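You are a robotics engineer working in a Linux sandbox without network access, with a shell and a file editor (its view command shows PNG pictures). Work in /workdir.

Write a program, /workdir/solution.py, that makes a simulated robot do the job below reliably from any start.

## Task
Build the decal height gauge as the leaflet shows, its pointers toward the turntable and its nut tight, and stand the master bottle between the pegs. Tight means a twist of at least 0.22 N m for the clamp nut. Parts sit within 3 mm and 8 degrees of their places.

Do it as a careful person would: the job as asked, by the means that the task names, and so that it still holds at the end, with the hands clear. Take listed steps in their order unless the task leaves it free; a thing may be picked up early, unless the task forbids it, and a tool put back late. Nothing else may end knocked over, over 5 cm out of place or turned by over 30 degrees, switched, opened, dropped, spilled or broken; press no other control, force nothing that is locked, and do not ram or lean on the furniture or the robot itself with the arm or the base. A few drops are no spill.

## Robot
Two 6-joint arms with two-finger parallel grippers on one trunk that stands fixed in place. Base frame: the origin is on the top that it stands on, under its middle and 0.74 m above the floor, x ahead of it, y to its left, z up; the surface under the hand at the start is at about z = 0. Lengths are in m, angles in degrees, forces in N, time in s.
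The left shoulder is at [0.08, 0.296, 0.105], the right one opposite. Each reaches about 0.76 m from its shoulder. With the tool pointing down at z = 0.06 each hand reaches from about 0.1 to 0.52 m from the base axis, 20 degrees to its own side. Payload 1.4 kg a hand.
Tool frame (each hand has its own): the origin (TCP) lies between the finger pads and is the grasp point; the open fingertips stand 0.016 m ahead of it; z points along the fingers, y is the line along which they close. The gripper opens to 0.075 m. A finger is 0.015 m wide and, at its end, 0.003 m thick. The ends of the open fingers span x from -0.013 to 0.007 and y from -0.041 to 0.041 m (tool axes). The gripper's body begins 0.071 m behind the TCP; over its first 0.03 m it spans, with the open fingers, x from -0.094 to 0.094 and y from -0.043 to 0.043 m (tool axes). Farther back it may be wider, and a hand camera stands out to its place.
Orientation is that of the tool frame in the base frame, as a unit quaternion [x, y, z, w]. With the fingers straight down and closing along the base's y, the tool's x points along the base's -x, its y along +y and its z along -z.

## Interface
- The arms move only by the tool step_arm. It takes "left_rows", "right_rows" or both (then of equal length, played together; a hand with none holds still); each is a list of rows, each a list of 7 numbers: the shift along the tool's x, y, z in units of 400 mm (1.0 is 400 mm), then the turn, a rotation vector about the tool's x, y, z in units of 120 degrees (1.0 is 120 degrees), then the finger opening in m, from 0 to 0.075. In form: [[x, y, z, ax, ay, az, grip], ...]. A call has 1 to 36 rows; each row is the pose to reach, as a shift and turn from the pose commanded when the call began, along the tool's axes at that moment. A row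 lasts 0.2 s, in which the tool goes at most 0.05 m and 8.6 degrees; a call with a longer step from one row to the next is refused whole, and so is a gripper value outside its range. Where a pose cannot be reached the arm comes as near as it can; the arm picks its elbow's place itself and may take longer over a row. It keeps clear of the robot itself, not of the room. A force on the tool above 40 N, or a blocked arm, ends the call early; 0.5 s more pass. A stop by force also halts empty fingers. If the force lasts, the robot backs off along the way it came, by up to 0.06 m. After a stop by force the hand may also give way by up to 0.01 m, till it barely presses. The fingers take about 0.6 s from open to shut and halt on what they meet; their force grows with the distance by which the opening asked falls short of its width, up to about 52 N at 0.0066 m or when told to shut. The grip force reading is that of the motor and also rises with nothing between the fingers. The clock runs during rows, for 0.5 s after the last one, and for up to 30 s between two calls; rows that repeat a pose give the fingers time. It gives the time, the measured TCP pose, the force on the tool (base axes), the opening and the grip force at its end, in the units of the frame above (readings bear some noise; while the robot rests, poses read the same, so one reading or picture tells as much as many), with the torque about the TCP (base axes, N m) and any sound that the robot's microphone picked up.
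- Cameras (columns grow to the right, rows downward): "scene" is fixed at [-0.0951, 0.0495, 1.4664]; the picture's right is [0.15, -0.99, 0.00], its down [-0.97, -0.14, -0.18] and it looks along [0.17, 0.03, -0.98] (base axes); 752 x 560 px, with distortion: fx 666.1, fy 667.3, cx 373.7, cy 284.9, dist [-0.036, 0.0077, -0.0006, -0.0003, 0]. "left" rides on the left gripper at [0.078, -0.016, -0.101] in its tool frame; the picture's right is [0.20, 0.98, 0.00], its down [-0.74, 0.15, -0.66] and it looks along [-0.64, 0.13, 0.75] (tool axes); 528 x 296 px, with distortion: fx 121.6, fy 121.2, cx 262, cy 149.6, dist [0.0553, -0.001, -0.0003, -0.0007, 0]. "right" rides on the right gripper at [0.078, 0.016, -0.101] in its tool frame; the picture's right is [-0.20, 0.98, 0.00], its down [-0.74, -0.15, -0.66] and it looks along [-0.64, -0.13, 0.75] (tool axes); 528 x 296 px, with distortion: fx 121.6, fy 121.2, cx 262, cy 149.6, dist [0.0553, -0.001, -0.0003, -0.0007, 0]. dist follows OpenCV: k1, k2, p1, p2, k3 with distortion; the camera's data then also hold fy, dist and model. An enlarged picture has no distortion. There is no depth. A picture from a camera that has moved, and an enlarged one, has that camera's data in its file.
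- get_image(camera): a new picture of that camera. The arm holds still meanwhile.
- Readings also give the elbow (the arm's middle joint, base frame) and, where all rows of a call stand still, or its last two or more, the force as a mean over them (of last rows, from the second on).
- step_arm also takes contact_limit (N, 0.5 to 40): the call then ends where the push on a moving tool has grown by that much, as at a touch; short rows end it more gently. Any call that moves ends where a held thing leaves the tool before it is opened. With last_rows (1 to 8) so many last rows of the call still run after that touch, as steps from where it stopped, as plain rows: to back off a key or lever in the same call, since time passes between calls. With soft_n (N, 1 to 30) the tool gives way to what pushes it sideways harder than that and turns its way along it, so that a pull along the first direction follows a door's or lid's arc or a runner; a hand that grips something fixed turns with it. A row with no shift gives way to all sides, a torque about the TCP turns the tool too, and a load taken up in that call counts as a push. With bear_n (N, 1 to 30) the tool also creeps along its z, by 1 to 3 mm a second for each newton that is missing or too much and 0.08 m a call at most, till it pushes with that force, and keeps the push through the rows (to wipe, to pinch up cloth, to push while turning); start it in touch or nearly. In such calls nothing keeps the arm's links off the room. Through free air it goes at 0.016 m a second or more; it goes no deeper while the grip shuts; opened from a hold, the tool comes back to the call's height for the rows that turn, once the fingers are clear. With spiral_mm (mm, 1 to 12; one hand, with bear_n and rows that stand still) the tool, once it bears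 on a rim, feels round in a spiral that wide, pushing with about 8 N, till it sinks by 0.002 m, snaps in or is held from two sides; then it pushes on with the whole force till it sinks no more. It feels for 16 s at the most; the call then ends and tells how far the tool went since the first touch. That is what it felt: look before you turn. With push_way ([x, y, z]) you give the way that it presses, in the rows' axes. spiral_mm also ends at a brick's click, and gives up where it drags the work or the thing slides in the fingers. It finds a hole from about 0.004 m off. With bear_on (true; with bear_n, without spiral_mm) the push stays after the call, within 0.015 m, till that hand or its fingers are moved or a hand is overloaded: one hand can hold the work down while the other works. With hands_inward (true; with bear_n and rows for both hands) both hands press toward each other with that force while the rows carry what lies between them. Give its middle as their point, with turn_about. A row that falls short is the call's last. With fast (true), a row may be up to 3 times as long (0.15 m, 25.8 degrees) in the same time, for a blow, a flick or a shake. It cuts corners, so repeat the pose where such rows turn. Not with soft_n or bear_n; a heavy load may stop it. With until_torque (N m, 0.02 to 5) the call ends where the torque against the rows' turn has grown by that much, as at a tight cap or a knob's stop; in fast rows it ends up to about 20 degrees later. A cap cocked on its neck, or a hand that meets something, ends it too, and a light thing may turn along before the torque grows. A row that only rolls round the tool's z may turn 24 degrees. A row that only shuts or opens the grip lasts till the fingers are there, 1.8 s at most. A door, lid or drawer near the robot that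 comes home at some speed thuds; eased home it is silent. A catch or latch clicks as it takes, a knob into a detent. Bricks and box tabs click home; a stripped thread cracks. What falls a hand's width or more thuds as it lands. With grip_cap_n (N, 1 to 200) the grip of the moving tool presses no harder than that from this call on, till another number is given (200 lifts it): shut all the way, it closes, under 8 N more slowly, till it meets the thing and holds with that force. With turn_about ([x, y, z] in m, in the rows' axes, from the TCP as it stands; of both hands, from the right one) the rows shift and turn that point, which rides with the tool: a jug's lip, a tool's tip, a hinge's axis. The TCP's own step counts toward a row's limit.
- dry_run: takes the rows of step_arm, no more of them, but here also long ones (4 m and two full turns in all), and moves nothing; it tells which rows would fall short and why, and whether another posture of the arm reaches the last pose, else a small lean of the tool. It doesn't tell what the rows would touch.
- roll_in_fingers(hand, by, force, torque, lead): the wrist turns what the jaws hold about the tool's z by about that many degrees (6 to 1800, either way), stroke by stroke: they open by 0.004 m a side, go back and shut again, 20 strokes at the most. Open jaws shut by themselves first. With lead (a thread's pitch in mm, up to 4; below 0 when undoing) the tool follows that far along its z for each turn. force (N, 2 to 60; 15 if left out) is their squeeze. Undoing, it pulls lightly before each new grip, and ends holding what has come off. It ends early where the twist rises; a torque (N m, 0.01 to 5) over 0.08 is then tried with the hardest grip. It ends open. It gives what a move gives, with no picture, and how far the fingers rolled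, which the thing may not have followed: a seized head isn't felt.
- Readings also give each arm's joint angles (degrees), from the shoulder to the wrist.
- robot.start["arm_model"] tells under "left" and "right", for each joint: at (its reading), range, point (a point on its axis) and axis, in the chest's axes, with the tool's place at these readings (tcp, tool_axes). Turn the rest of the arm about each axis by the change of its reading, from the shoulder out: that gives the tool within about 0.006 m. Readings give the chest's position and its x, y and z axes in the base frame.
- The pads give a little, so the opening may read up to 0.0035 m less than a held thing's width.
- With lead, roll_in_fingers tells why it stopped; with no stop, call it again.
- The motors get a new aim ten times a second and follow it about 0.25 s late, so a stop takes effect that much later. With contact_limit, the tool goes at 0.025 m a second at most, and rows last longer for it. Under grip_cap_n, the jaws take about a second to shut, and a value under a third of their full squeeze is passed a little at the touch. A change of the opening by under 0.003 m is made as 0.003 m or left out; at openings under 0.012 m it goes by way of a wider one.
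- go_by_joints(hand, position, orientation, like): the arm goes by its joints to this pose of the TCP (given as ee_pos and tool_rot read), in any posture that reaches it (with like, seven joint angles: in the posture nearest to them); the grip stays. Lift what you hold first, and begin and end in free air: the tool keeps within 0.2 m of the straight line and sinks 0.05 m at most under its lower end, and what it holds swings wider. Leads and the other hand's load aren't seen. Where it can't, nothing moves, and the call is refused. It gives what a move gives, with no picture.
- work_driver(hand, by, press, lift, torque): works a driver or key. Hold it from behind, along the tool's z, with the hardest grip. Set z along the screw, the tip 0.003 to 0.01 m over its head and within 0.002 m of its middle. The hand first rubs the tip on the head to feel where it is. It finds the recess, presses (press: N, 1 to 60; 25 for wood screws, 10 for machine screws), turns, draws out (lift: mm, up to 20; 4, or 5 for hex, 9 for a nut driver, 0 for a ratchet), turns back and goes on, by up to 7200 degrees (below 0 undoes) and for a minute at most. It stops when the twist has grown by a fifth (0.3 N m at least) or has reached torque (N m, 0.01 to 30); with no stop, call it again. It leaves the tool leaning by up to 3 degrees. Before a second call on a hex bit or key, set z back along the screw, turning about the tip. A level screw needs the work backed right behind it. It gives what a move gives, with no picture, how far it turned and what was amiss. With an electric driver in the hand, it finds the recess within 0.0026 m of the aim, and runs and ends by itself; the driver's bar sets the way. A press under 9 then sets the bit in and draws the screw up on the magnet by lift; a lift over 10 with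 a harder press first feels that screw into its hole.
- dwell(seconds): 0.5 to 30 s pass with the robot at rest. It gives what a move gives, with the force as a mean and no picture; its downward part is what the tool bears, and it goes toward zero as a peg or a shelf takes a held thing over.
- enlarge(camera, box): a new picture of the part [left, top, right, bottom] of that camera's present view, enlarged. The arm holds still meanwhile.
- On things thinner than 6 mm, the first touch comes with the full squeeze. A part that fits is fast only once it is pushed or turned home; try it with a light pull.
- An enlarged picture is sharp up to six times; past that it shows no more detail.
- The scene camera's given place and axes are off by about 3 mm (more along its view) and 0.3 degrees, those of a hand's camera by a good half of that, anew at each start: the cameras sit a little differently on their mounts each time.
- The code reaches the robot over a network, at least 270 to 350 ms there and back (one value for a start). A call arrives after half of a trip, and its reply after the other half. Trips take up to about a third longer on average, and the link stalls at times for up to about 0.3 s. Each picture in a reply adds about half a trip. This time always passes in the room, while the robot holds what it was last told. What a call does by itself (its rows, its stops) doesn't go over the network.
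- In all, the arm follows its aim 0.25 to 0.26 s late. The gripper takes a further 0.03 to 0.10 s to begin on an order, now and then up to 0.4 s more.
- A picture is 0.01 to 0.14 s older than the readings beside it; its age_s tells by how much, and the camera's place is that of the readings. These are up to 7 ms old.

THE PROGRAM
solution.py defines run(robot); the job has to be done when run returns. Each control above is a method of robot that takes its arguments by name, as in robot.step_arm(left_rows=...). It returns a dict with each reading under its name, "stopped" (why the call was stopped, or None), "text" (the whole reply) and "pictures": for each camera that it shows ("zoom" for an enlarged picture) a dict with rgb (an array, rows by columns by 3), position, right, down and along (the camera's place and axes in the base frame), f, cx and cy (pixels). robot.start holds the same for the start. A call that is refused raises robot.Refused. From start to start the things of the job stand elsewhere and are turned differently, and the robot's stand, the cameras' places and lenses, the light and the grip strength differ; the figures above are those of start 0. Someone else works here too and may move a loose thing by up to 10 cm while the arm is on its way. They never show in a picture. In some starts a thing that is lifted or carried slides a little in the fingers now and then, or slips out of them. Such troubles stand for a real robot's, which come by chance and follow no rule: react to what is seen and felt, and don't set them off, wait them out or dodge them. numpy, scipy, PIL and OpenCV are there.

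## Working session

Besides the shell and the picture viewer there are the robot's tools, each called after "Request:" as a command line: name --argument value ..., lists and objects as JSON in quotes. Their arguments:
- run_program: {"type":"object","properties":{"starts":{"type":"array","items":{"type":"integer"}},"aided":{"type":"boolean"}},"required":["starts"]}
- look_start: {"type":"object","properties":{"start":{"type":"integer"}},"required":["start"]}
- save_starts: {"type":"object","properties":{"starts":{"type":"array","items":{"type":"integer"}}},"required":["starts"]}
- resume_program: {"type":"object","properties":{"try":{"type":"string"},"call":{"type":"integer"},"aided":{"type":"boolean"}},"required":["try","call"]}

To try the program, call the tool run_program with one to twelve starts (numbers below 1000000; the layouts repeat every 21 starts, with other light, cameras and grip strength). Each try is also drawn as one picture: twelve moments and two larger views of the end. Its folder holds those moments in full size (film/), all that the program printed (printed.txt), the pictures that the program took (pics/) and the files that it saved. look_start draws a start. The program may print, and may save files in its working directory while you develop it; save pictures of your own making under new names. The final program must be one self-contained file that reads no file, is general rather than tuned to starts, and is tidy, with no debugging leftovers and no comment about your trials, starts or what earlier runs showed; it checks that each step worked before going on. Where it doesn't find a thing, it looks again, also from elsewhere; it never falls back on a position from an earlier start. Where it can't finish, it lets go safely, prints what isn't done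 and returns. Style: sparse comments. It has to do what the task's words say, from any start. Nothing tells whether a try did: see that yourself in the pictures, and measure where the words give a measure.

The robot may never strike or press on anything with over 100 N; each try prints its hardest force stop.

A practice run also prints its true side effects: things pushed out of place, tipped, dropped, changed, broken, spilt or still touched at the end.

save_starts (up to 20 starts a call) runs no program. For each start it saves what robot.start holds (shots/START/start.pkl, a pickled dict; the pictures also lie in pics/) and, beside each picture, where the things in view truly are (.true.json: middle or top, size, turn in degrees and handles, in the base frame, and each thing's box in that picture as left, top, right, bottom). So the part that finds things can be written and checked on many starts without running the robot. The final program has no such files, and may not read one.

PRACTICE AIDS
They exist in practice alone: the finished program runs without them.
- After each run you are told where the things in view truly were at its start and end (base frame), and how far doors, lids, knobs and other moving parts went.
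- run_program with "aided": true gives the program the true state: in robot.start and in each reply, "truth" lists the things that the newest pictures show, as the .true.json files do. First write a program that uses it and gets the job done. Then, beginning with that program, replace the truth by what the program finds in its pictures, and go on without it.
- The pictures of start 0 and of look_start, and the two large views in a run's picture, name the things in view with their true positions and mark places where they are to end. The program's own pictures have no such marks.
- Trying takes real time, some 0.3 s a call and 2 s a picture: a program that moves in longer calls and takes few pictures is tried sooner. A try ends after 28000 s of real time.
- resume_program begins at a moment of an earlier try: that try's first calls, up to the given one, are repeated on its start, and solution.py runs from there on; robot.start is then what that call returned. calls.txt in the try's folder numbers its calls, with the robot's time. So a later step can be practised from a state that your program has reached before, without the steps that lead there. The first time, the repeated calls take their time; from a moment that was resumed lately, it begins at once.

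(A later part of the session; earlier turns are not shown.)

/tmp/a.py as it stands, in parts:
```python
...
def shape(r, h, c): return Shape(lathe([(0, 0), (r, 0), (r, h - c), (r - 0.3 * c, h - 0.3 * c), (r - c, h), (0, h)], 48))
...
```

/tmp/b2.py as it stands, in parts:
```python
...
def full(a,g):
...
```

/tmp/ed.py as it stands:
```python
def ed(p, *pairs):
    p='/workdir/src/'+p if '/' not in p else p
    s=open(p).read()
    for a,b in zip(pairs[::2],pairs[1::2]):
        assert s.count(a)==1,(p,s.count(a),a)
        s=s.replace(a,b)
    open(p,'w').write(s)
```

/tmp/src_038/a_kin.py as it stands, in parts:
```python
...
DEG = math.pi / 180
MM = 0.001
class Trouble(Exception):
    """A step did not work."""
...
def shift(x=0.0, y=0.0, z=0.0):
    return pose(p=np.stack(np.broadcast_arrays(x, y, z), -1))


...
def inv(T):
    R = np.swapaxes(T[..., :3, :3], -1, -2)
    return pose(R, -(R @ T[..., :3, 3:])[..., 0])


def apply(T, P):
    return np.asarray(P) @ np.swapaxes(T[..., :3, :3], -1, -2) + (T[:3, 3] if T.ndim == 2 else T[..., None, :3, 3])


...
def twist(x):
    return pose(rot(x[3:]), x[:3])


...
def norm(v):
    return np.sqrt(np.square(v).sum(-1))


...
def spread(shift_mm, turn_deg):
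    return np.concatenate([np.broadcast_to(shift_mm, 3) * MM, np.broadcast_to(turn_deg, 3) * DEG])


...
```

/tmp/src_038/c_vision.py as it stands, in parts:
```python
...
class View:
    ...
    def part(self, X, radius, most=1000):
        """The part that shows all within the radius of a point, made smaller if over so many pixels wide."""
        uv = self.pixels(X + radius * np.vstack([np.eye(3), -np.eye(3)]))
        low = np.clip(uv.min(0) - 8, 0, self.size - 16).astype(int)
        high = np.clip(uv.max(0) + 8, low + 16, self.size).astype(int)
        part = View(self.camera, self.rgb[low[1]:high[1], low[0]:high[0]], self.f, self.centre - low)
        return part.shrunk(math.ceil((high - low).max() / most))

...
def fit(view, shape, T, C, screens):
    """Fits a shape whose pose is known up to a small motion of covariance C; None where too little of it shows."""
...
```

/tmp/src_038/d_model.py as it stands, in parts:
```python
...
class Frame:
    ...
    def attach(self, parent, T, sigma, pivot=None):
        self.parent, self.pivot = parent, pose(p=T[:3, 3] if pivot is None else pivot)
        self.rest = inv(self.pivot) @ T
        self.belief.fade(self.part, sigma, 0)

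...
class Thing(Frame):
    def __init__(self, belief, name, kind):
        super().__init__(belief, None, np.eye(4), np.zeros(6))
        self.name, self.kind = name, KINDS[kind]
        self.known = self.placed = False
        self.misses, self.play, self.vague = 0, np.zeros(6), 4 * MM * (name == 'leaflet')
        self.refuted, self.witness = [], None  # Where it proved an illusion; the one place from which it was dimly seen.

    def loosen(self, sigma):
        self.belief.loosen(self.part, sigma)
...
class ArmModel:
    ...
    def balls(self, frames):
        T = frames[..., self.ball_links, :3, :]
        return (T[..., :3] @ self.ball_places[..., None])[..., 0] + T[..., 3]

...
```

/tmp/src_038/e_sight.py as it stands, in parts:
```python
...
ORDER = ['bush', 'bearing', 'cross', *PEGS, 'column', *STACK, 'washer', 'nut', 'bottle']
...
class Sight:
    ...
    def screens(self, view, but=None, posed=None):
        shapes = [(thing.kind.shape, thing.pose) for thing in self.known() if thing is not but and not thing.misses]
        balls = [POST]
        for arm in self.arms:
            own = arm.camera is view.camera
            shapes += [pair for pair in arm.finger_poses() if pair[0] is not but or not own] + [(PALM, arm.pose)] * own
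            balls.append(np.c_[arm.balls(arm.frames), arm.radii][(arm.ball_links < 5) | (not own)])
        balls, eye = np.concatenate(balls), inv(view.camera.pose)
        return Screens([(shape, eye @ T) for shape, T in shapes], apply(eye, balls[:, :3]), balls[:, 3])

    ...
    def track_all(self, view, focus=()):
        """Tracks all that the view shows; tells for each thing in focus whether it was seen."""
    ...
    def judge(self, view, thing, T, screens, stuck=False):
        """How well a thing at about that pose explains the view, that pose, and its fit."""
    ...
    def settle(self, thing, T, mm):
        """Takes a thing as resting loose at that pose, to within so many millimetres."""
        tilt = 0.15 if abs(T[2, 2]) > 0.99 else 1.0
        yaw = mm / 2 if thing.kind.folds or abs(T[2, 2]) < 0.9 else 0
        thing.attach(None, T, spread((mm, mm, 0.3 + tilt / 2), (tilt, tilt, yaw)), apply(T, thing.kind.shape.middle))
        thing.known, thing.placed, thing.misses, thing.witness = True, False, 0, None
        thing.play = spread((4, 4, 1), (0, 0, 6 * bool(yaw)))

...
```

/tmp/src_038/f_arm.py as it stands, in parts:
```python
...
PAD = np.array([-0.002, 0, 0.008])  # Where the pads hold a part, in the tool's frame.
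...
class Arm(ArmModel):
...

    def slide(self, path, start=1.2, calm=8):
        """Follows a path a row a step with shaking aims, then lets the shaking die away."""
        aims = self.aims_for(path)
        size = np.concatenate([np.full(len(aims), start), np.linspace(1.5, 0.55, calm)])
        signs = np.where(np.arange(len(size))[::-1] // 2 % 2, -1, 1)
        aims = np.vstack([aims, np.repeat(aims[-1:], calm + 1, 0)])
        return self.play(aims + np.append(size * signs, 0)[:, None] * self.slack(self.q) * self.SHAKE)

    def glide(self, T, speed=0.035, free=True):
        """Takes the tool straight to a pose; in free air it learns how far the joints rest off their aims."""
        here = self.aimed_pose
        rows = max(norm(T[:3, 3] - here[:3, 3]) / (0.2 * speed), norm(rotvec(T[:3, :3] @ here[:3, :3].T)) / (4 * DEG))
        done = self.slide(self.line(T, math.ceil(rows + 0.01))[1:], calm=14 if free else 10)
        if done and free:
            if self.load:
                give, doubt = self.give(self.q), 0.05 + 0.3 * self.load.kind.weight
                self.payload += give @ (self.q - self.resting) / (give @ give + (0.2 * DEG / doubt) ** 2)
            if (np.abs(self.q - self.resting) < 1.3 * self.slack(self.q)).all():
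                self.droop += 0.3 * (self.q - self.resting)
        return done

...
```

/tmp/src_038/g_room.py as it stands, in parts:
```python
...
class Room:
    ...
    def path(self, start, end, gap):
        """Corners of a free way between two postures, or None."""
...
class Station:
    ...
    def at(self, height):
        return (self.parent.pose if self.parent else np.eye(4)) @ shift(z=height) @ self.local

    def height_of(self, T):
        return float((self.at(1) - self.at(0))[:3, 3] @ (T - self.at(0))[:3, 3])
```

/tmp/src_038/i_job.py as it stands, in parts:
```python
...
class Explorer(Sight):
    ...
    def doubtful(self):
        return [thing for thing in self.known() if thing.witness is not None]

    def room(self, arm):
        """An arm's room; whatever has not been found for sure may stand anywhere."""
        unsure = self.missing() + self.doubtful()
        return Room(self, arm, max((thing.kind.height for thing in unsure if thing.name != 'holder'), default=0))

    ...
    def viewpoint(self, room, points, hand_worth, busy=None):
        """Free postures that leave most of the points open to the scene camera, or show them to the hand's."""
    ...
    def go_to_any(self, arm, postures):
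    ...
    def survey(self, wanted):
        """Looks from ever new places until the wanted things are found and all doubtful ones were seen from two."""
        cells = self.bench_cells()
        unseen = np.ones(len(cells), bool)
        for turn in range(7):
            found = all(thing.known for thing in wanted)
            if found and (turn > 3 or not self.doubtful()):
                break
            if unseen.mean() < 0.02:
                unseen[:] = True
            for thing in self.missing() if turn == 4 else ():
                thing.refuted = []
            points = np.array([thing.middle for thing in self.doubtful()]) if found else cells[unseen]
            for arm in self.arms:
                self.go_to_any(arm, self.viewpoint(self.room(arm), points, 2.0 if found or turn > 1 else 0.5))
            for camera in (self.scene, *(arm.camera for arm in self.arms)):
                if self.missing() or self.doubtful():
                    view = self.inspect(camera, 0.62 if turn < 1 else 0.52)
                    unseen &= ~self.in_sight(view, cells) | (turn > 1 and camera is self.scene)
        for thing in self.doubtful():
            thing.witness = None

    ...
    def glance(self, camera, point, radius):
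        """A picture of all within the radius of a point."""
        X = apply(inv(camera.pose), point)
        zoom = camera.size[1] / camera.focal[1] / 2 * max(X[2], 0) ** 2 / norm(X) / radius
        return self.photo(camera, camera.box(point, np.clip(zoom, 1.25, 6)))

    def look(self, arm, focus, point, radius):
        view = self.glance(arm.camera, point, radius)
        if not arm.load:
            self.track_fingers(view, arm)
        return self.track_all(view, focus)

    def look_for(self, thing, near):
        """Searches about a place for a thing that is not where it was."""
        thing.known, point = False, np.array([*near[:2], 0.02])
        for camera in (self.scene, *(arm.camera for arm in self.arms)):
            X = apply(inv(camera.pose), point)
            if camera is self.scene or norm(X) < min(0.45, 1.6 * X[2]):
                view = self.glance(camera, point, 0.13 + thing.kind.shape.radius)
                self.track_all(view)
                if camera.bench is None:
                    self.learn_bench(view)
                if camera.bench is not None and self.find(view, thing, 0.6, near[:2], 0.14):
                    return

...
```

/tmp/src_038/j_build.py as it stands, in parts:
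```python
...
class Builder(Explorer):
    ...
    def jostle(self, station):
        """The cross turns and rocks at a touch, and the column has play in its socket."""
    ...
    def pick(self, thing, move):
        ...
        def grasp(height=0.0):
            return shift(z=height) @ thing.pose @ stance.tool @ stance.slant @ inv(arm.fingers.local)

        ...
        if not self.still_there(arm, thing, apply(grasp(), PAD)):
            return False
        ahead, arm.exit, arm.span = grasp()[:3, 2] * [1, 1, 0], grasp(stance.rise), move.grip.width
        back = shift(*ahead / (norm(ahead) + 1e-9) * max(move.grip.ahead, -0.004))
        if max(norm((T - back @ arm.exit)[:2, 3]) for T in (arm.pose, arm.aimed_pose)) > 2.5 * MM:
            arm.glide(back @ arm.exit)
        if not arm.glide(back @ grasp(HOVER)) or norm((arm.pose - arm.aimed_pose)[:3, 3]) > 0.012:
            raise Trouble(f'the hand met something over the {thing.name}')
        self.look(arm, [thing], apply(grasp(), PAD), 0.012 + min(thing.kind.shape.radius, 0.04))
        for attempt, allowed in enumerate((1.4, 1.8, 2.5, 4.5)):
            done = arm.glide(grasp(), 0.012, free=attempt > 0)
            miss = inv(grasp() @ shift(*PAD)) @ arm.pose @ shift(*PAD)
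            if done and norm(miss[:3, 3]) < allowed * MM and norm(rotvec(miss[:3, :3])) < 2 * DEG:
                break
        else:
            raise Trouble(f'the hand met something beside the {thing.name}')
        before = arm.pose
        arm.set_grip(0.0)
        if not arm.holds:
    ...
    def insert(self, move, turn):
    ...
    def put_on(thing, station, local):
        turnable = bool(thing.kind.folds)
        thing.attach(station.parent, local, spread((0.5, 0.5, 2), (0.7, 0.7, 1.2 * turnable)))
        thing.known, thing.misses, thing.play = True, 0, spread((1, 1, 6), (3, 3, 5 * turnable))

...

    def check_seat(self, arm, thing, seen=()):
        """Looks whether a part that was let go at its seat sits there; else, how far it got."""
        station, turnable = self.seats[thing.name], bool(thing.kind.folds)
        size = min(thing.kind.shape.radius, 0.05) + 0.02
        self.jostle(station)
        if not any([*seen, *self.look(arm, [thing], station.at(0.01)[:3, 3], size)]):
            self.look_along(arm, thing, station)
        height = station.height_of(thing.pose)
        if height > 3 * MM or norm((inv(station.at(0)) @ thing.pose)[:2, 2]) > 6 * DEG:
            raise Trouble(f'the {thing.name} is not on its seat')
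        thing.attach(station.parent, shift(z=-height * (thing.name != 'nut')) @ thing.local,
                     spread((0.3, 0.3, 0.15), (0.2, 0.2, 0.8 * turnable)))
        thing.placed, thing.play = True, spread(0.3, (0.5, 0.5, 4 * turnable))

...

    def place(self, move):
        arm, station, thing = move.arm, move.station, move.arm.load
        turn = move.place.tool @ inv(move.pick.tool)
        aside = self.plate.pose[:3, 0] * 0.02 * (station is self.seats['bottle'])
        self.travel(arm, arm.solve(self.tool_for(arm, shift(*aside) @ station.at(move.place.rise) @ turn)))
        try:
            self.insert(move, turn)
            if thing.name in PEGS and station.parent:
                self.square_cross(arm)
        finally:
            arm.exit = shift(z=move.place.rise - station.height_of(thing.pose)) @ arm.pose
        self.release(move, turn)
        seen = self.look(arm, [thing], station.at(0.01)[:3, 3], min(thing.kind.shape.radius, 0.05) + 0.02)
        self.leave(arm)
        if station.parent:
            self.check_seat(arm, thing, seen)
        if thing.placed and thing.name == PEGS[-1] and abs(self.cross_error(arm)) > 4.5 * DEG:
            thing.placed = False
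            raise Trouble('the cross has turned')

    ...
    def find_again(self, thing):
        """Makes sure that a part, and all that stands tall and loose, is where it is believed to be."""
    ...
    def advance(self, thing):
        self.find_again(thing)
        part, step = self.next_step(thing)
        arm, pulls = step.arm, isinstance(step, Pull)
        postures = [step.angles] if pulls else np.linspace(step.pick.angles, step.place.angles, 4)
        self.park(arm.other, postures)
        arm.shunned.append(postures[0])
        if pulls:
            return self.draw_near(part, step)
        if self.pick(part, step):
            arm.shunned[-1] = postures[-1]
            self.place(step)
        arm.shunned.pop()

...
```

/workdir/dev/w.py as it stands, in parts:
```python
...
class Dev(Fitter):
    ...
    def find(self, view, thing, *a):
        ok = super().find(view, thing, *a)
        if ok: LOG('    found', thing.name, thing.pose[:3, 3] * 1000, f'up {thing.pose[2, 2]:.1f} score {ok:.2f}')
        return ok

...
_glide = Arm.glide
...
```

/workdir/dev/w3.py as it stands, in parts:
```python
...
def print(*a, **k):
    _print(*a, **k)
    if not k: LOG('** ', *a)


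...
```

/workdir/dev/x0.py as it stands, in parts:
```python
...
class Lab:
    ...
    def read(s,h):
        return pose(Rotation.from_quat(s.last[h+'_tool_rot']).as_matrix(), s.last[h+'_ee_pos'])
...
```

View /tmp/a.png

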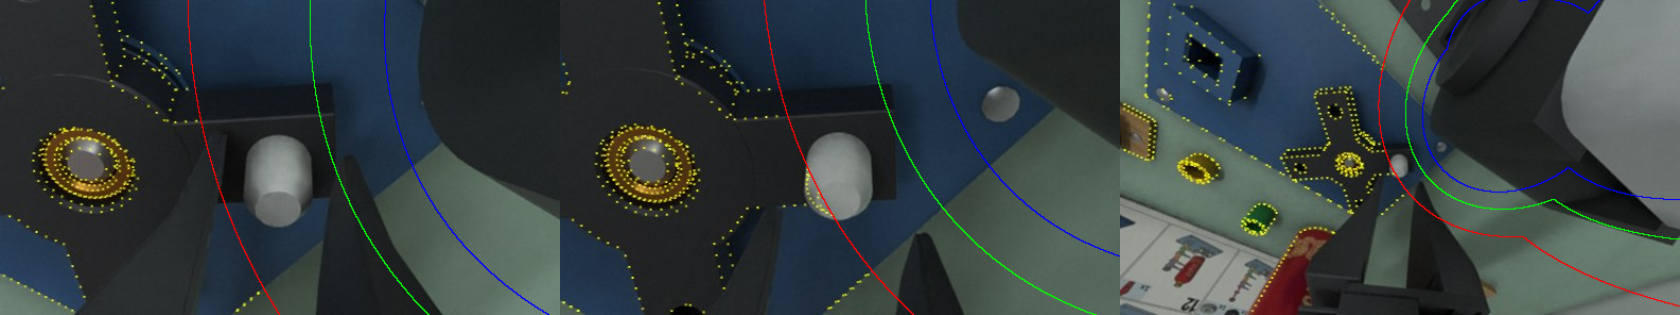

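```bash
cd /workdir; cat src/k_nut.py; cat /tmp/ed.py
```

```text
from j_build import *
# ---
TWIST = 0.42  # N m beyond the joints' friction; well over what counts as tight.
NUT_GAP = 0.052


class Fitter(Builder):
    """Screws the nut down. The wrist cannot stand upright that high, so the whole hand swings about the stud."""

    def widest_swing(self, nut):
        """The arm, its grasp and the turns about the stud, clockwise, of the longest free stroke."""
        yaws, swings = np.arange(360, -360, -6) * DEG, []
        for arm in self.arms:
            room = Room(self, arm, alone=True)
            for (hold, tilt), tool in grasps(nut.kind, np.eye(4)).items():
                angles = arm.solve(self.home.at(0.01) @ spin(yaws) @ tool)
                free = (arm.leeway(angles) > 5 * DEG) & (np.abs(angles[:, 4]) < 60 * DEG) & (0 < tilt < 55 * DEG)
                if free.any():
                    free[free] = room.gaps(angles[free], NUT_GAP, None, True) > 0.003
                steps = np.flatnonzero(free)
                stroke = max(np.split(steps, np.flatnonzero(np.diff(steps) > 1) + 1), key=len)
                if len(stroke) > 7:
                    swings.append((len(stroke) - 15 * norm(nut.middle - arm.origin[:3, 3]) - 3 * tilt, arm, tool, yaws[stroke]))
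        if not swings:
            raise Trouble('no hand can turn the nut')
        return max(swings, key=lambda swing: swing[0])[1:]

    @staticmethod
    def twist_on(arm):
        """The clockwise torque about the stud that the motors read."""
        force, torque = (np.array(arm.reply[arm.hand + key]) for key in ('_force', '_ft_torque'))
        return torque[2] - np.cross(arm.pose[:3, :3] @ PAD, force)[2]

    def tighten(self):
        nut, heights, idle = self.things['nut'], [], []
        arm, tool, yaws = self.widest_swing(nut)

        def poses(yaw, above=0.0):
            return self.home.at(self.home.height_of(nut.pose) + above) @ spin(yaw) @ tool @ inv(arm.fingers.local)

        def turned():
            return middle + wrap(yaw_of(inv(self.home.at(0) @ spin(middle)) @ arm.fingers.pose @ inv(tool)))

        def swing(to, grip, press=0.0, **options):
            shares = np.linspace(0, 1, int(abs(to - turned()) / (6.2 * DEG)) + 2)
            return arm.sweep(arm.solve(poses(turned() + (to - turned()) * shares, -press * shares)), grip, **options)

        def measure():
            nut.loosen(spread((0.1, 0.1, 0.7), (0.3, 0.3, 0)))
            if self.look(arm, [nut], nut.middle - [0, 0, 0.005], 0.03)[0]:
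                heights.append(self.home.height_of(nut.pose))

        def inch_on():
            """Turns on in small steps; True once the twist is reached."""
            friction = np.clip(np.median(idle), 0.08, 0.25) if idle else 0.15
            for yaw in np.arange(turned() - 4 * DEG, yaws[-1], -4 * DEG):
                arm.play(arm.aims_for(arm.solve(poses(np.full(2, yaw)))))
                if self.twist_on(arm) > friction + TWIST:
                    return True
            return False

        middle, arm.span = yaws.mean(), nut.kind.grips[0].width
        self.park(arm.other, arm.solve(poses(yaws[::3], 0.02)))
        self.travel(arm, arm.solve(poses(middle, 0.025)), NUT_GAP)
        self.look(arm, [nut], nut.middle, 0.05)
        arm.exit = poses(middle, 0.025)
        arm.glide(poses(middle))
        for stroke in range(20 + int(4 * math.pi * THREAD / 0.00125 / np.ptp(yaws))):
            swing(yaws[0], NUT_GAP)
            measure()
            stalled = len(heights) > 3 and heights[-4] - heights[-1] < 0.3 * MM
            free = swing(yaws[-1], 0.0, 0.005 if stalled else 0.002, until_torque=0.25)
            if not arm.holds:
                raise Trouble('the fingers missed the nut')
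            if free:
                idle.append(self.twist_on(arm))
            elif inch_on():
                if self.home.height_of(nut.pose) < 1.5 * MM:
                    break
                swing(yaws[0], 0.0)
        else:
            raise Trouble('the nut does not come tight')
        twist = self.twist_on(arm)
        # Tightening drags the column and its pointers to the end of their play; this brings them back.
        swing(turned() + 4.5 * DEG, 0.0)
        arm.set_grip(NUT_GAP)
        swing(middle, NUT_GAP)
        self.leave(arm)
        self.tight = True
        print(f'nut tightened; the motors read {twist:.2f} N m')

    def clamp(self):
        for attempt in range(3):
            try:
                return self.tighten()
            except Trouble as trouble:
                print(trouble)
                for arm in self.arms:
                    if arm.exit is not None:
                        arm.set_grip(NUT_GAP)
                        self.leave(arm)
        raise Defeat('the nut could not be tightened')

    def build(self):
        if not self.plate.known:
            self.get_ready()
            self.calibrate()
            self.survey([self.things[name] for name in ORDER + ['leaflet']])
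        for name in ORDER:
            if name == 'bottle' and not self.tight:
                self.clamp()
            if not self.things[name].placed:
                self.fit_part(self.things[name])

    def stand_back(self):
        for arm in self.arms:
            try:
                self.leave(arm)
                if arm.load:
                    self.put_down(arm)
            except Trouble as trouble:
                print(trouble)
            if not arm.load and self.plate.known:
                self.park(arm)


def run(robot):
    fitter = Fitter(robot)
    try:
        fitter.build()
    except (Trouble, Defeat, robot.Refused) as trouble:
        print(trouble)
    fitter.stand_back()
    undone = [name for name in ORDER if not fitter.things[name].placed] + ['tightening the nut'] * (not fitter.tight)
    print('not done: ' + ', '.join(undone) if undone else 'done')
def ed(p, *pairs):
    p='/workdir/src/'+p if '/' not in p else p
    s=open(p).read()
    for a,b in zip(pairs[::2],pairs[1::2]):
        assert s.count(a)==1,(p,s.count(a),a)
        s=s.replace(a,b)
    open(p,'w').write(s)
```

```bash
cd /workdir; grep -n "found" runs/038_start1049/log.txt | head -30 | cut -c1-120; cd runs/038_start1049/ov; python -c "
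import cv2,numpy as np
a=cv2.imread('0268.jpg'); print(a.shape); b=cv2.imread('0253.jpg')
cv2.imwrite('/tmp/a.png',np.hstack([cv2.resize(a,(1074,800)),cv2.resize(b,(int(752*800/560),800))[:, 200:900]]))"
```

```text
2:   9    0.0     found plate [372.7 164.4  -0. ] up 1.0 score 0.62
3:   9    0.0     found leaflet [ 449.8 -100.9   -0. ] up 1.0 score 0.87
4:   9    0.0     found holder [359.  -32.3  -0. ] up 1.0 score 0.83
5:   9    0.0     found green pointer [ 158.  -150.2   -0. ] up 1.0 score 0.81
6:   9    0.0     found purple pointer [190.6 -83.7  -0. ] up 1.0 score 0.82
7:   9    0.0     found yellow spacer [ 247.  -210.2   -0. ] up 1.0 score 0.83
8:   9    0.0     found green spacer [-12.4 -86.5  -0. ] up 1.0 score 0.80
9:   9    0.0     found orange spacer [182.4 116.1  -0. ] up 1.0 score 0.90
10:   9    0.0     found purple spacer [ 16.  147.6  -0. ] up 1.0 score 0.85
11:   9    0.0     found bush [253.8 265.2  -0. ] up 1.0 score 0.90
12:   9    0.0     found cross [559.4 444.1  -0. ] up 1.0 score 0.60
13:   9    0.0     found nut [298.7 -88.5   0. ] up 1.0 score 0.64
14:   9    0.0     found washer [ 333.9 -141.2    0. ] up 1.0 score 0.61
15:   9    0.0     found column [511.5 202.5   0. ] up 1.0 score 0.61
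16:   9    0.0     found peg 1 [645.9 303.7   0. ] up 1.0 score 0.61
18:  22   19.5     found rack [656.2 317.4   0. ] up 1.0 score 0.81
19:  22   19.5     found peg 1 [640.8 302.    3. ] up 1.0 score 0.75
20:  22   19.5     found peg 2 [673.  333.9   3. ] up 1.0 score 0.73
21:  22   19.5     found peg 3 [712.1 474.2   0. ] up 1.0 score 0.62
24:  32   31.7     found bottle [550.7 127.3  -0. ] up 1.0 score 0.75
25:  32   31.7     found yellow pointer [131.2  46.7  -0. ] up 1.0 score 0.89
26:  32   31.7     found orange pointer [239.7  54.8   0. ] up 1.0 score 0.76
27:  32   31.7     found bearing [694.8 192.1  -0. ] up 1.0 score 0.52
62: 204  221.9     found peg 4 [523.6 205.3   7. ] up 0.0 score 0.60
128: 365  439.9     found bearing [  21.5 -316.3   22. ] up -0.0 score 0.54
145: 436  504.1     found bearing [695.3 203.4   0. ] up 1.0 score 0.54
380: 679 1125.4     found column [462.8 430.2  -0. ] up 1.0 score 0.56
(1481, 1989, 3)
```

View /tmp/a.png

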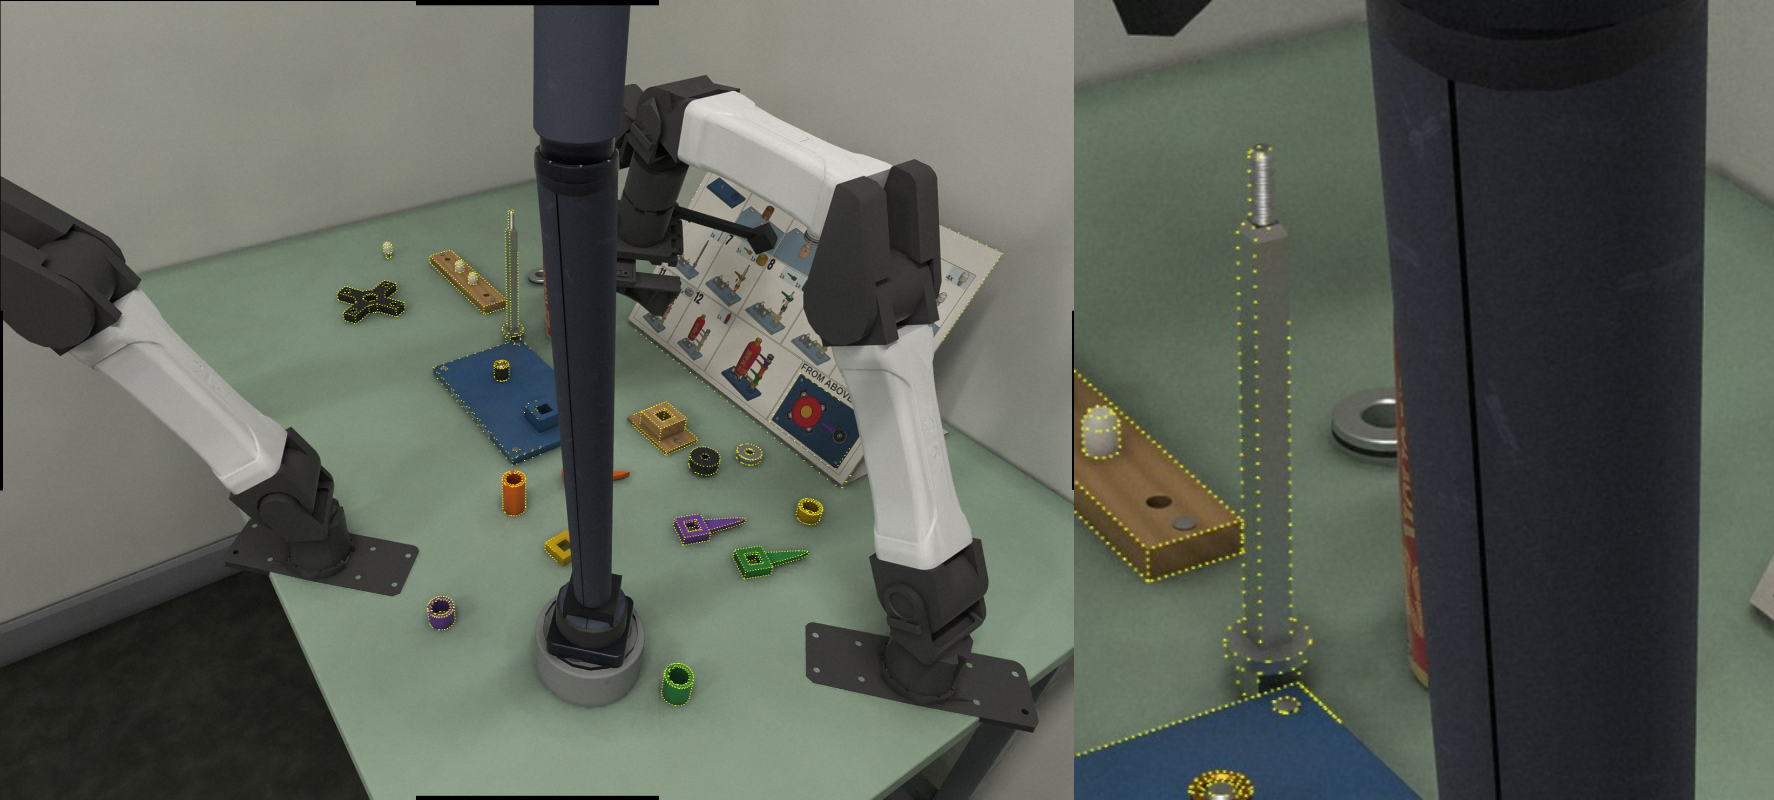

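```bash
cd /workdir; cat > /tmp/e1.py <<'E'
import sys; sys.path.insert(0,'/tmp')
from ed import ed
ed('e_sight.py', "balls.append(np.c_[arm.balls(arm.frames), arm.radii][(arm.ball_links < 5) | (not own)])",
   "balls.append(np.c_[arm.balls(arm.frames), arm.radii - 0.017 * own][(arm.ball_links < 5) | (not own)])")
ed('d_model.py', """        self.refuted, self.witness = [], None  # Where it proved an illusion; the one place from which it was dimly seen.
""", """        self.refuted, self.witness = [], None  # Where it proved an illusion; the one place from which it was dimly seen.
        self.trace = None  # Where it was lost.
""")
ed('i_job.py', """            points = np.array([thing.middle for thing in self.doubtful()]) if found else cells[unseen]
            for arm in self.arms:
                self.go_to_any(arm, self.viewpoint(self.room(arm), points, 2.0 if found or turn > 1 else 0.5))
""", """            points = np.array([thing.middle for thing in self.doubtful()]) if found else cells[unseen]
            for thing in wanted if turn in (2, 3) else ():
                if not thing.known and thing.trace is not None:
                    points = cells[np.argsort(norm(cells - thing.trace))[:len(cells) * (turn - 1) // 12]]
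            for arm in self.arms:
                self.go_to_any(arm, self.viewpoint(self.room(arm), points, 2.0 if found or turn > 1 else 0.5))
""", "        for turn in range(7):\n            found", "        for turn in range(8):\n            found",
"""        thing.known, point = False, np.array([*near[:2], 0.02])
""", """        thing.known, thing.trace = False, np.array([*near[:2], 0.02])
""", """            X = apply(inv(camera.pose), point)
            if camera is self.scene or norm(X) < min(0.45, 1.6 * X[2]):
                view = self.glance(camera, point, 0.13 + thing.kind.shape.radius)""",
"""            X = apply(inv(camera.pose), thing.trace)
            if camera is self.scene or norm(X) < min(0.45, 1.6 * X[2]):
                view = self.glance(camera, thing.trace, 0.13 + thing.kind.shape.radius)""")
s = open('/workdir/src/j_build.py').read()
a, b = s.index("    def check_seat("), s.index("    def place(")
s = s[:a] + '''    def accept(self, thing):
        """Takes a part as fitted if it sits level and all the way down."""
        station, turnable = self.seats[thing.name], bool(thing.kind.folds)
        height = station.height_of(thing.pose)
        if height < 3 * MM and norm((inv(station.at(0)) @ thing.pose)[:2, 2]) < 6 * DEG:
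            thing.attach(station.parent, shift(z=-height * (thing.name != 'nut')) @ thing.local,
                         spread((0.3, 0.3, 0.15), (0.2, 0.2, 0.8 * turnable)))
            thing.placed, thing.play = True, spread(0.3, (0.5, 0.5, 4 * turnable))

    def find_on_seat(self, view, thing, least):
        """Searches the whole way onto its seat for a part, as it may have stuck there."""
        station, screens = self.seats[thing.name], self.screens(view, thing)
        best = max((self.judge(view, thing, station.at(z), screens, True) for z in np.arange(0, station.depth + 0.004, 0.004)),
                   key=lambda sighting: sighting.score)
        if best.score > least:
            self.put_on(thing, station, inv(station.parent.pose) @ best.pose @ twist(best.fit.motion))
            self.accept(thing)
        return best.score > least

    def find(self, view, thing, *where):
        due = thing is next((part for part in map(self.things.get, ORDER) if not part.placed), None)
        return super().find(view, thing, *where) or float(due and thing.trace is not None and self.find_on_seat(view, thing, 0.55))

    def check_seat(self, arm, thing, seen=()):
        """Looks whether a part that was let go at its seat sits there; else, how far it got."""
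        station = self.seats[thing.name]
        self.jostle(station)
        if any([*seen, *self.look(arm, [thing], station.at(0.01)[:3, 3], min(thing.kind.shape.radius, 0.05) + 0.02)]):
            self.accept(thing)
        else:
            view = self.glance(arm.camera, station.at(station.depth / 2)[:3, 3], 0.03 + station.depth / 2 + thing.kind.height)
            thing.known = False
            self.track_all(view)
            if not self.find_on_seat(view, thing, 0.4):
                self.settle(thing, station.at(0), 30)
                thing.misses = 1
        if not thing.placed:
            raise Trouble(f'the {thing.name} is not on its seat')

''' + s[b:]
open('/workdir/src/j_build.py', 'w').write(s)
ed('j_build.py', """        self.find_again(thing)
        part, step""", """        self.find_again(thing)
        if thing.placed:
            return
        part, step""",
"        self.look(arm, [thing], apply(grasp(), PAD), 0.012 + min(thing.kind.shape.radius, 0.04))\n",
"        self.look(arm, [thing] * (thing.kind.height < 0.1), apply(grasp(), PAD), 0.012 + min(thing.kind.shape.radius, 0.04))\n",
"done = arm.glide(grasp(), 0.012, free=attempt > 0)", "done = arm.glide(grasp(), 0.012, free=attempt > 0, fine=attempt > 1)")
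ed('f_arm.py', "def slide(self, path, start=1.2, calm=8):", "def slide(self, path, calm=8, least=0.55):",
"np.full(len(aims), start), np.linspace(1.5, 0.55, calm)]", "np.full(len(aims), 1.2), np.linspace(1.5, least, calm)]",
"def glide(self, T, speed=0.035, free=True):", "def glide(self, T, speed=0.035, free=True, fine=False):",
"[1:], calm=14 if free else 10)", "[1:], *((30, 0.25) if fine else (14 if free else 10, 0.55)))")
ed('/workdir/dev/w.py', "def glide(self, T, speed=0.035, free=True):\n    ok = _glide(self, T, speed, free)", "def glide(self, T, speed=0.035, free=True, fine=False):\n    ok = _glide(self, T, speed, free, fine)",
"        ok = super().find(view, thing, *a)\n", "        ok = super().find(view, thing, *a)\n")
E
python /tmp/e1.py; grep -n "slide(" src/*.py; python build.py dev/w.py; ls runs/038_start1058/ck_*
```

```text
src/f_arm.py:151:    def slide(self, path, calm=8, least=0.55):
src/f_arm.py:163:        done = self.slide(self.line(T, math.ceil(rows + 0.01))[1:], *((30, 0.25) if fine else (14 if free else 10, 0.55)))
src/j_build.py:145:                arm.slide(arm.solve(self.tool_for(arm, lightly @ np.array(circle))), calm=0)
runs/038_start1058/ck_0078_bush.pkl
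runs/038_start1058/ck_0101_bearing.pkl
runs/038_start1058/ck_0123_cross.pkl
runs/038_start1058/ck_0166_peg_1.pkl
runs/038_start1058/ck_0604_end.pkl
```

```bash
cd /workdir; cat > /tmp/e1.py <<'E'
import sys; sys.path.insert(0,'/tmp')
from ed import ed
ed('j_build.py', """        due = thing is next((part for part in map(self.things.get, ORDER) if not part.placed), None)
        return super().find(view, thing, *where) or float(due and thing.trace is not None and self.find_on_seat(view, thing, 0.55))
""", """        due = thing.trace is not None and thing.name == next(name for name in ORDER if not self.things[name].placed)
        return 1.0 if due and self.find_on_seat(view, thing, 0.55) else super().find(view, thing, *where)
""")
E
python /tmp/e1.py; sed -i 's/next(name for name in ORDER if not self.things\[name\].placed)$/next((name for name in ORDER if not self.things[name].placed), None)/' src/j_build.py; grep -n "due = " src/j_build.py; python build.py dev/w.py; cp solution.py /tmp/sol_bg.py; cd dev; export OMP_NUM_THREADS=1 PYTHONPATH=.:$PYTHONPATH; timeout 100 python plan2.py 0 3; (nohup nice -n 19 timeout 3600 python drop.py 0 420 > /tmp/drop2.txt 2>&1 &)
```

```text
222:        due = thing.trace is not None and thing.name == next((name for name in ORDER if not self.things[name].placed), None)
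3 0 bus:l42 bea:l20 cro:l35A peg:l35 peg:l47 peg:l42 peg:l35 col:l28 ys:l35 yp:r42c7 gs:l28 gp:l10c7:r47 os:r54 op:l0:r47 ps:l28 pp:l28A was:l28 nut:l28 T20 bot:l42 17s
```

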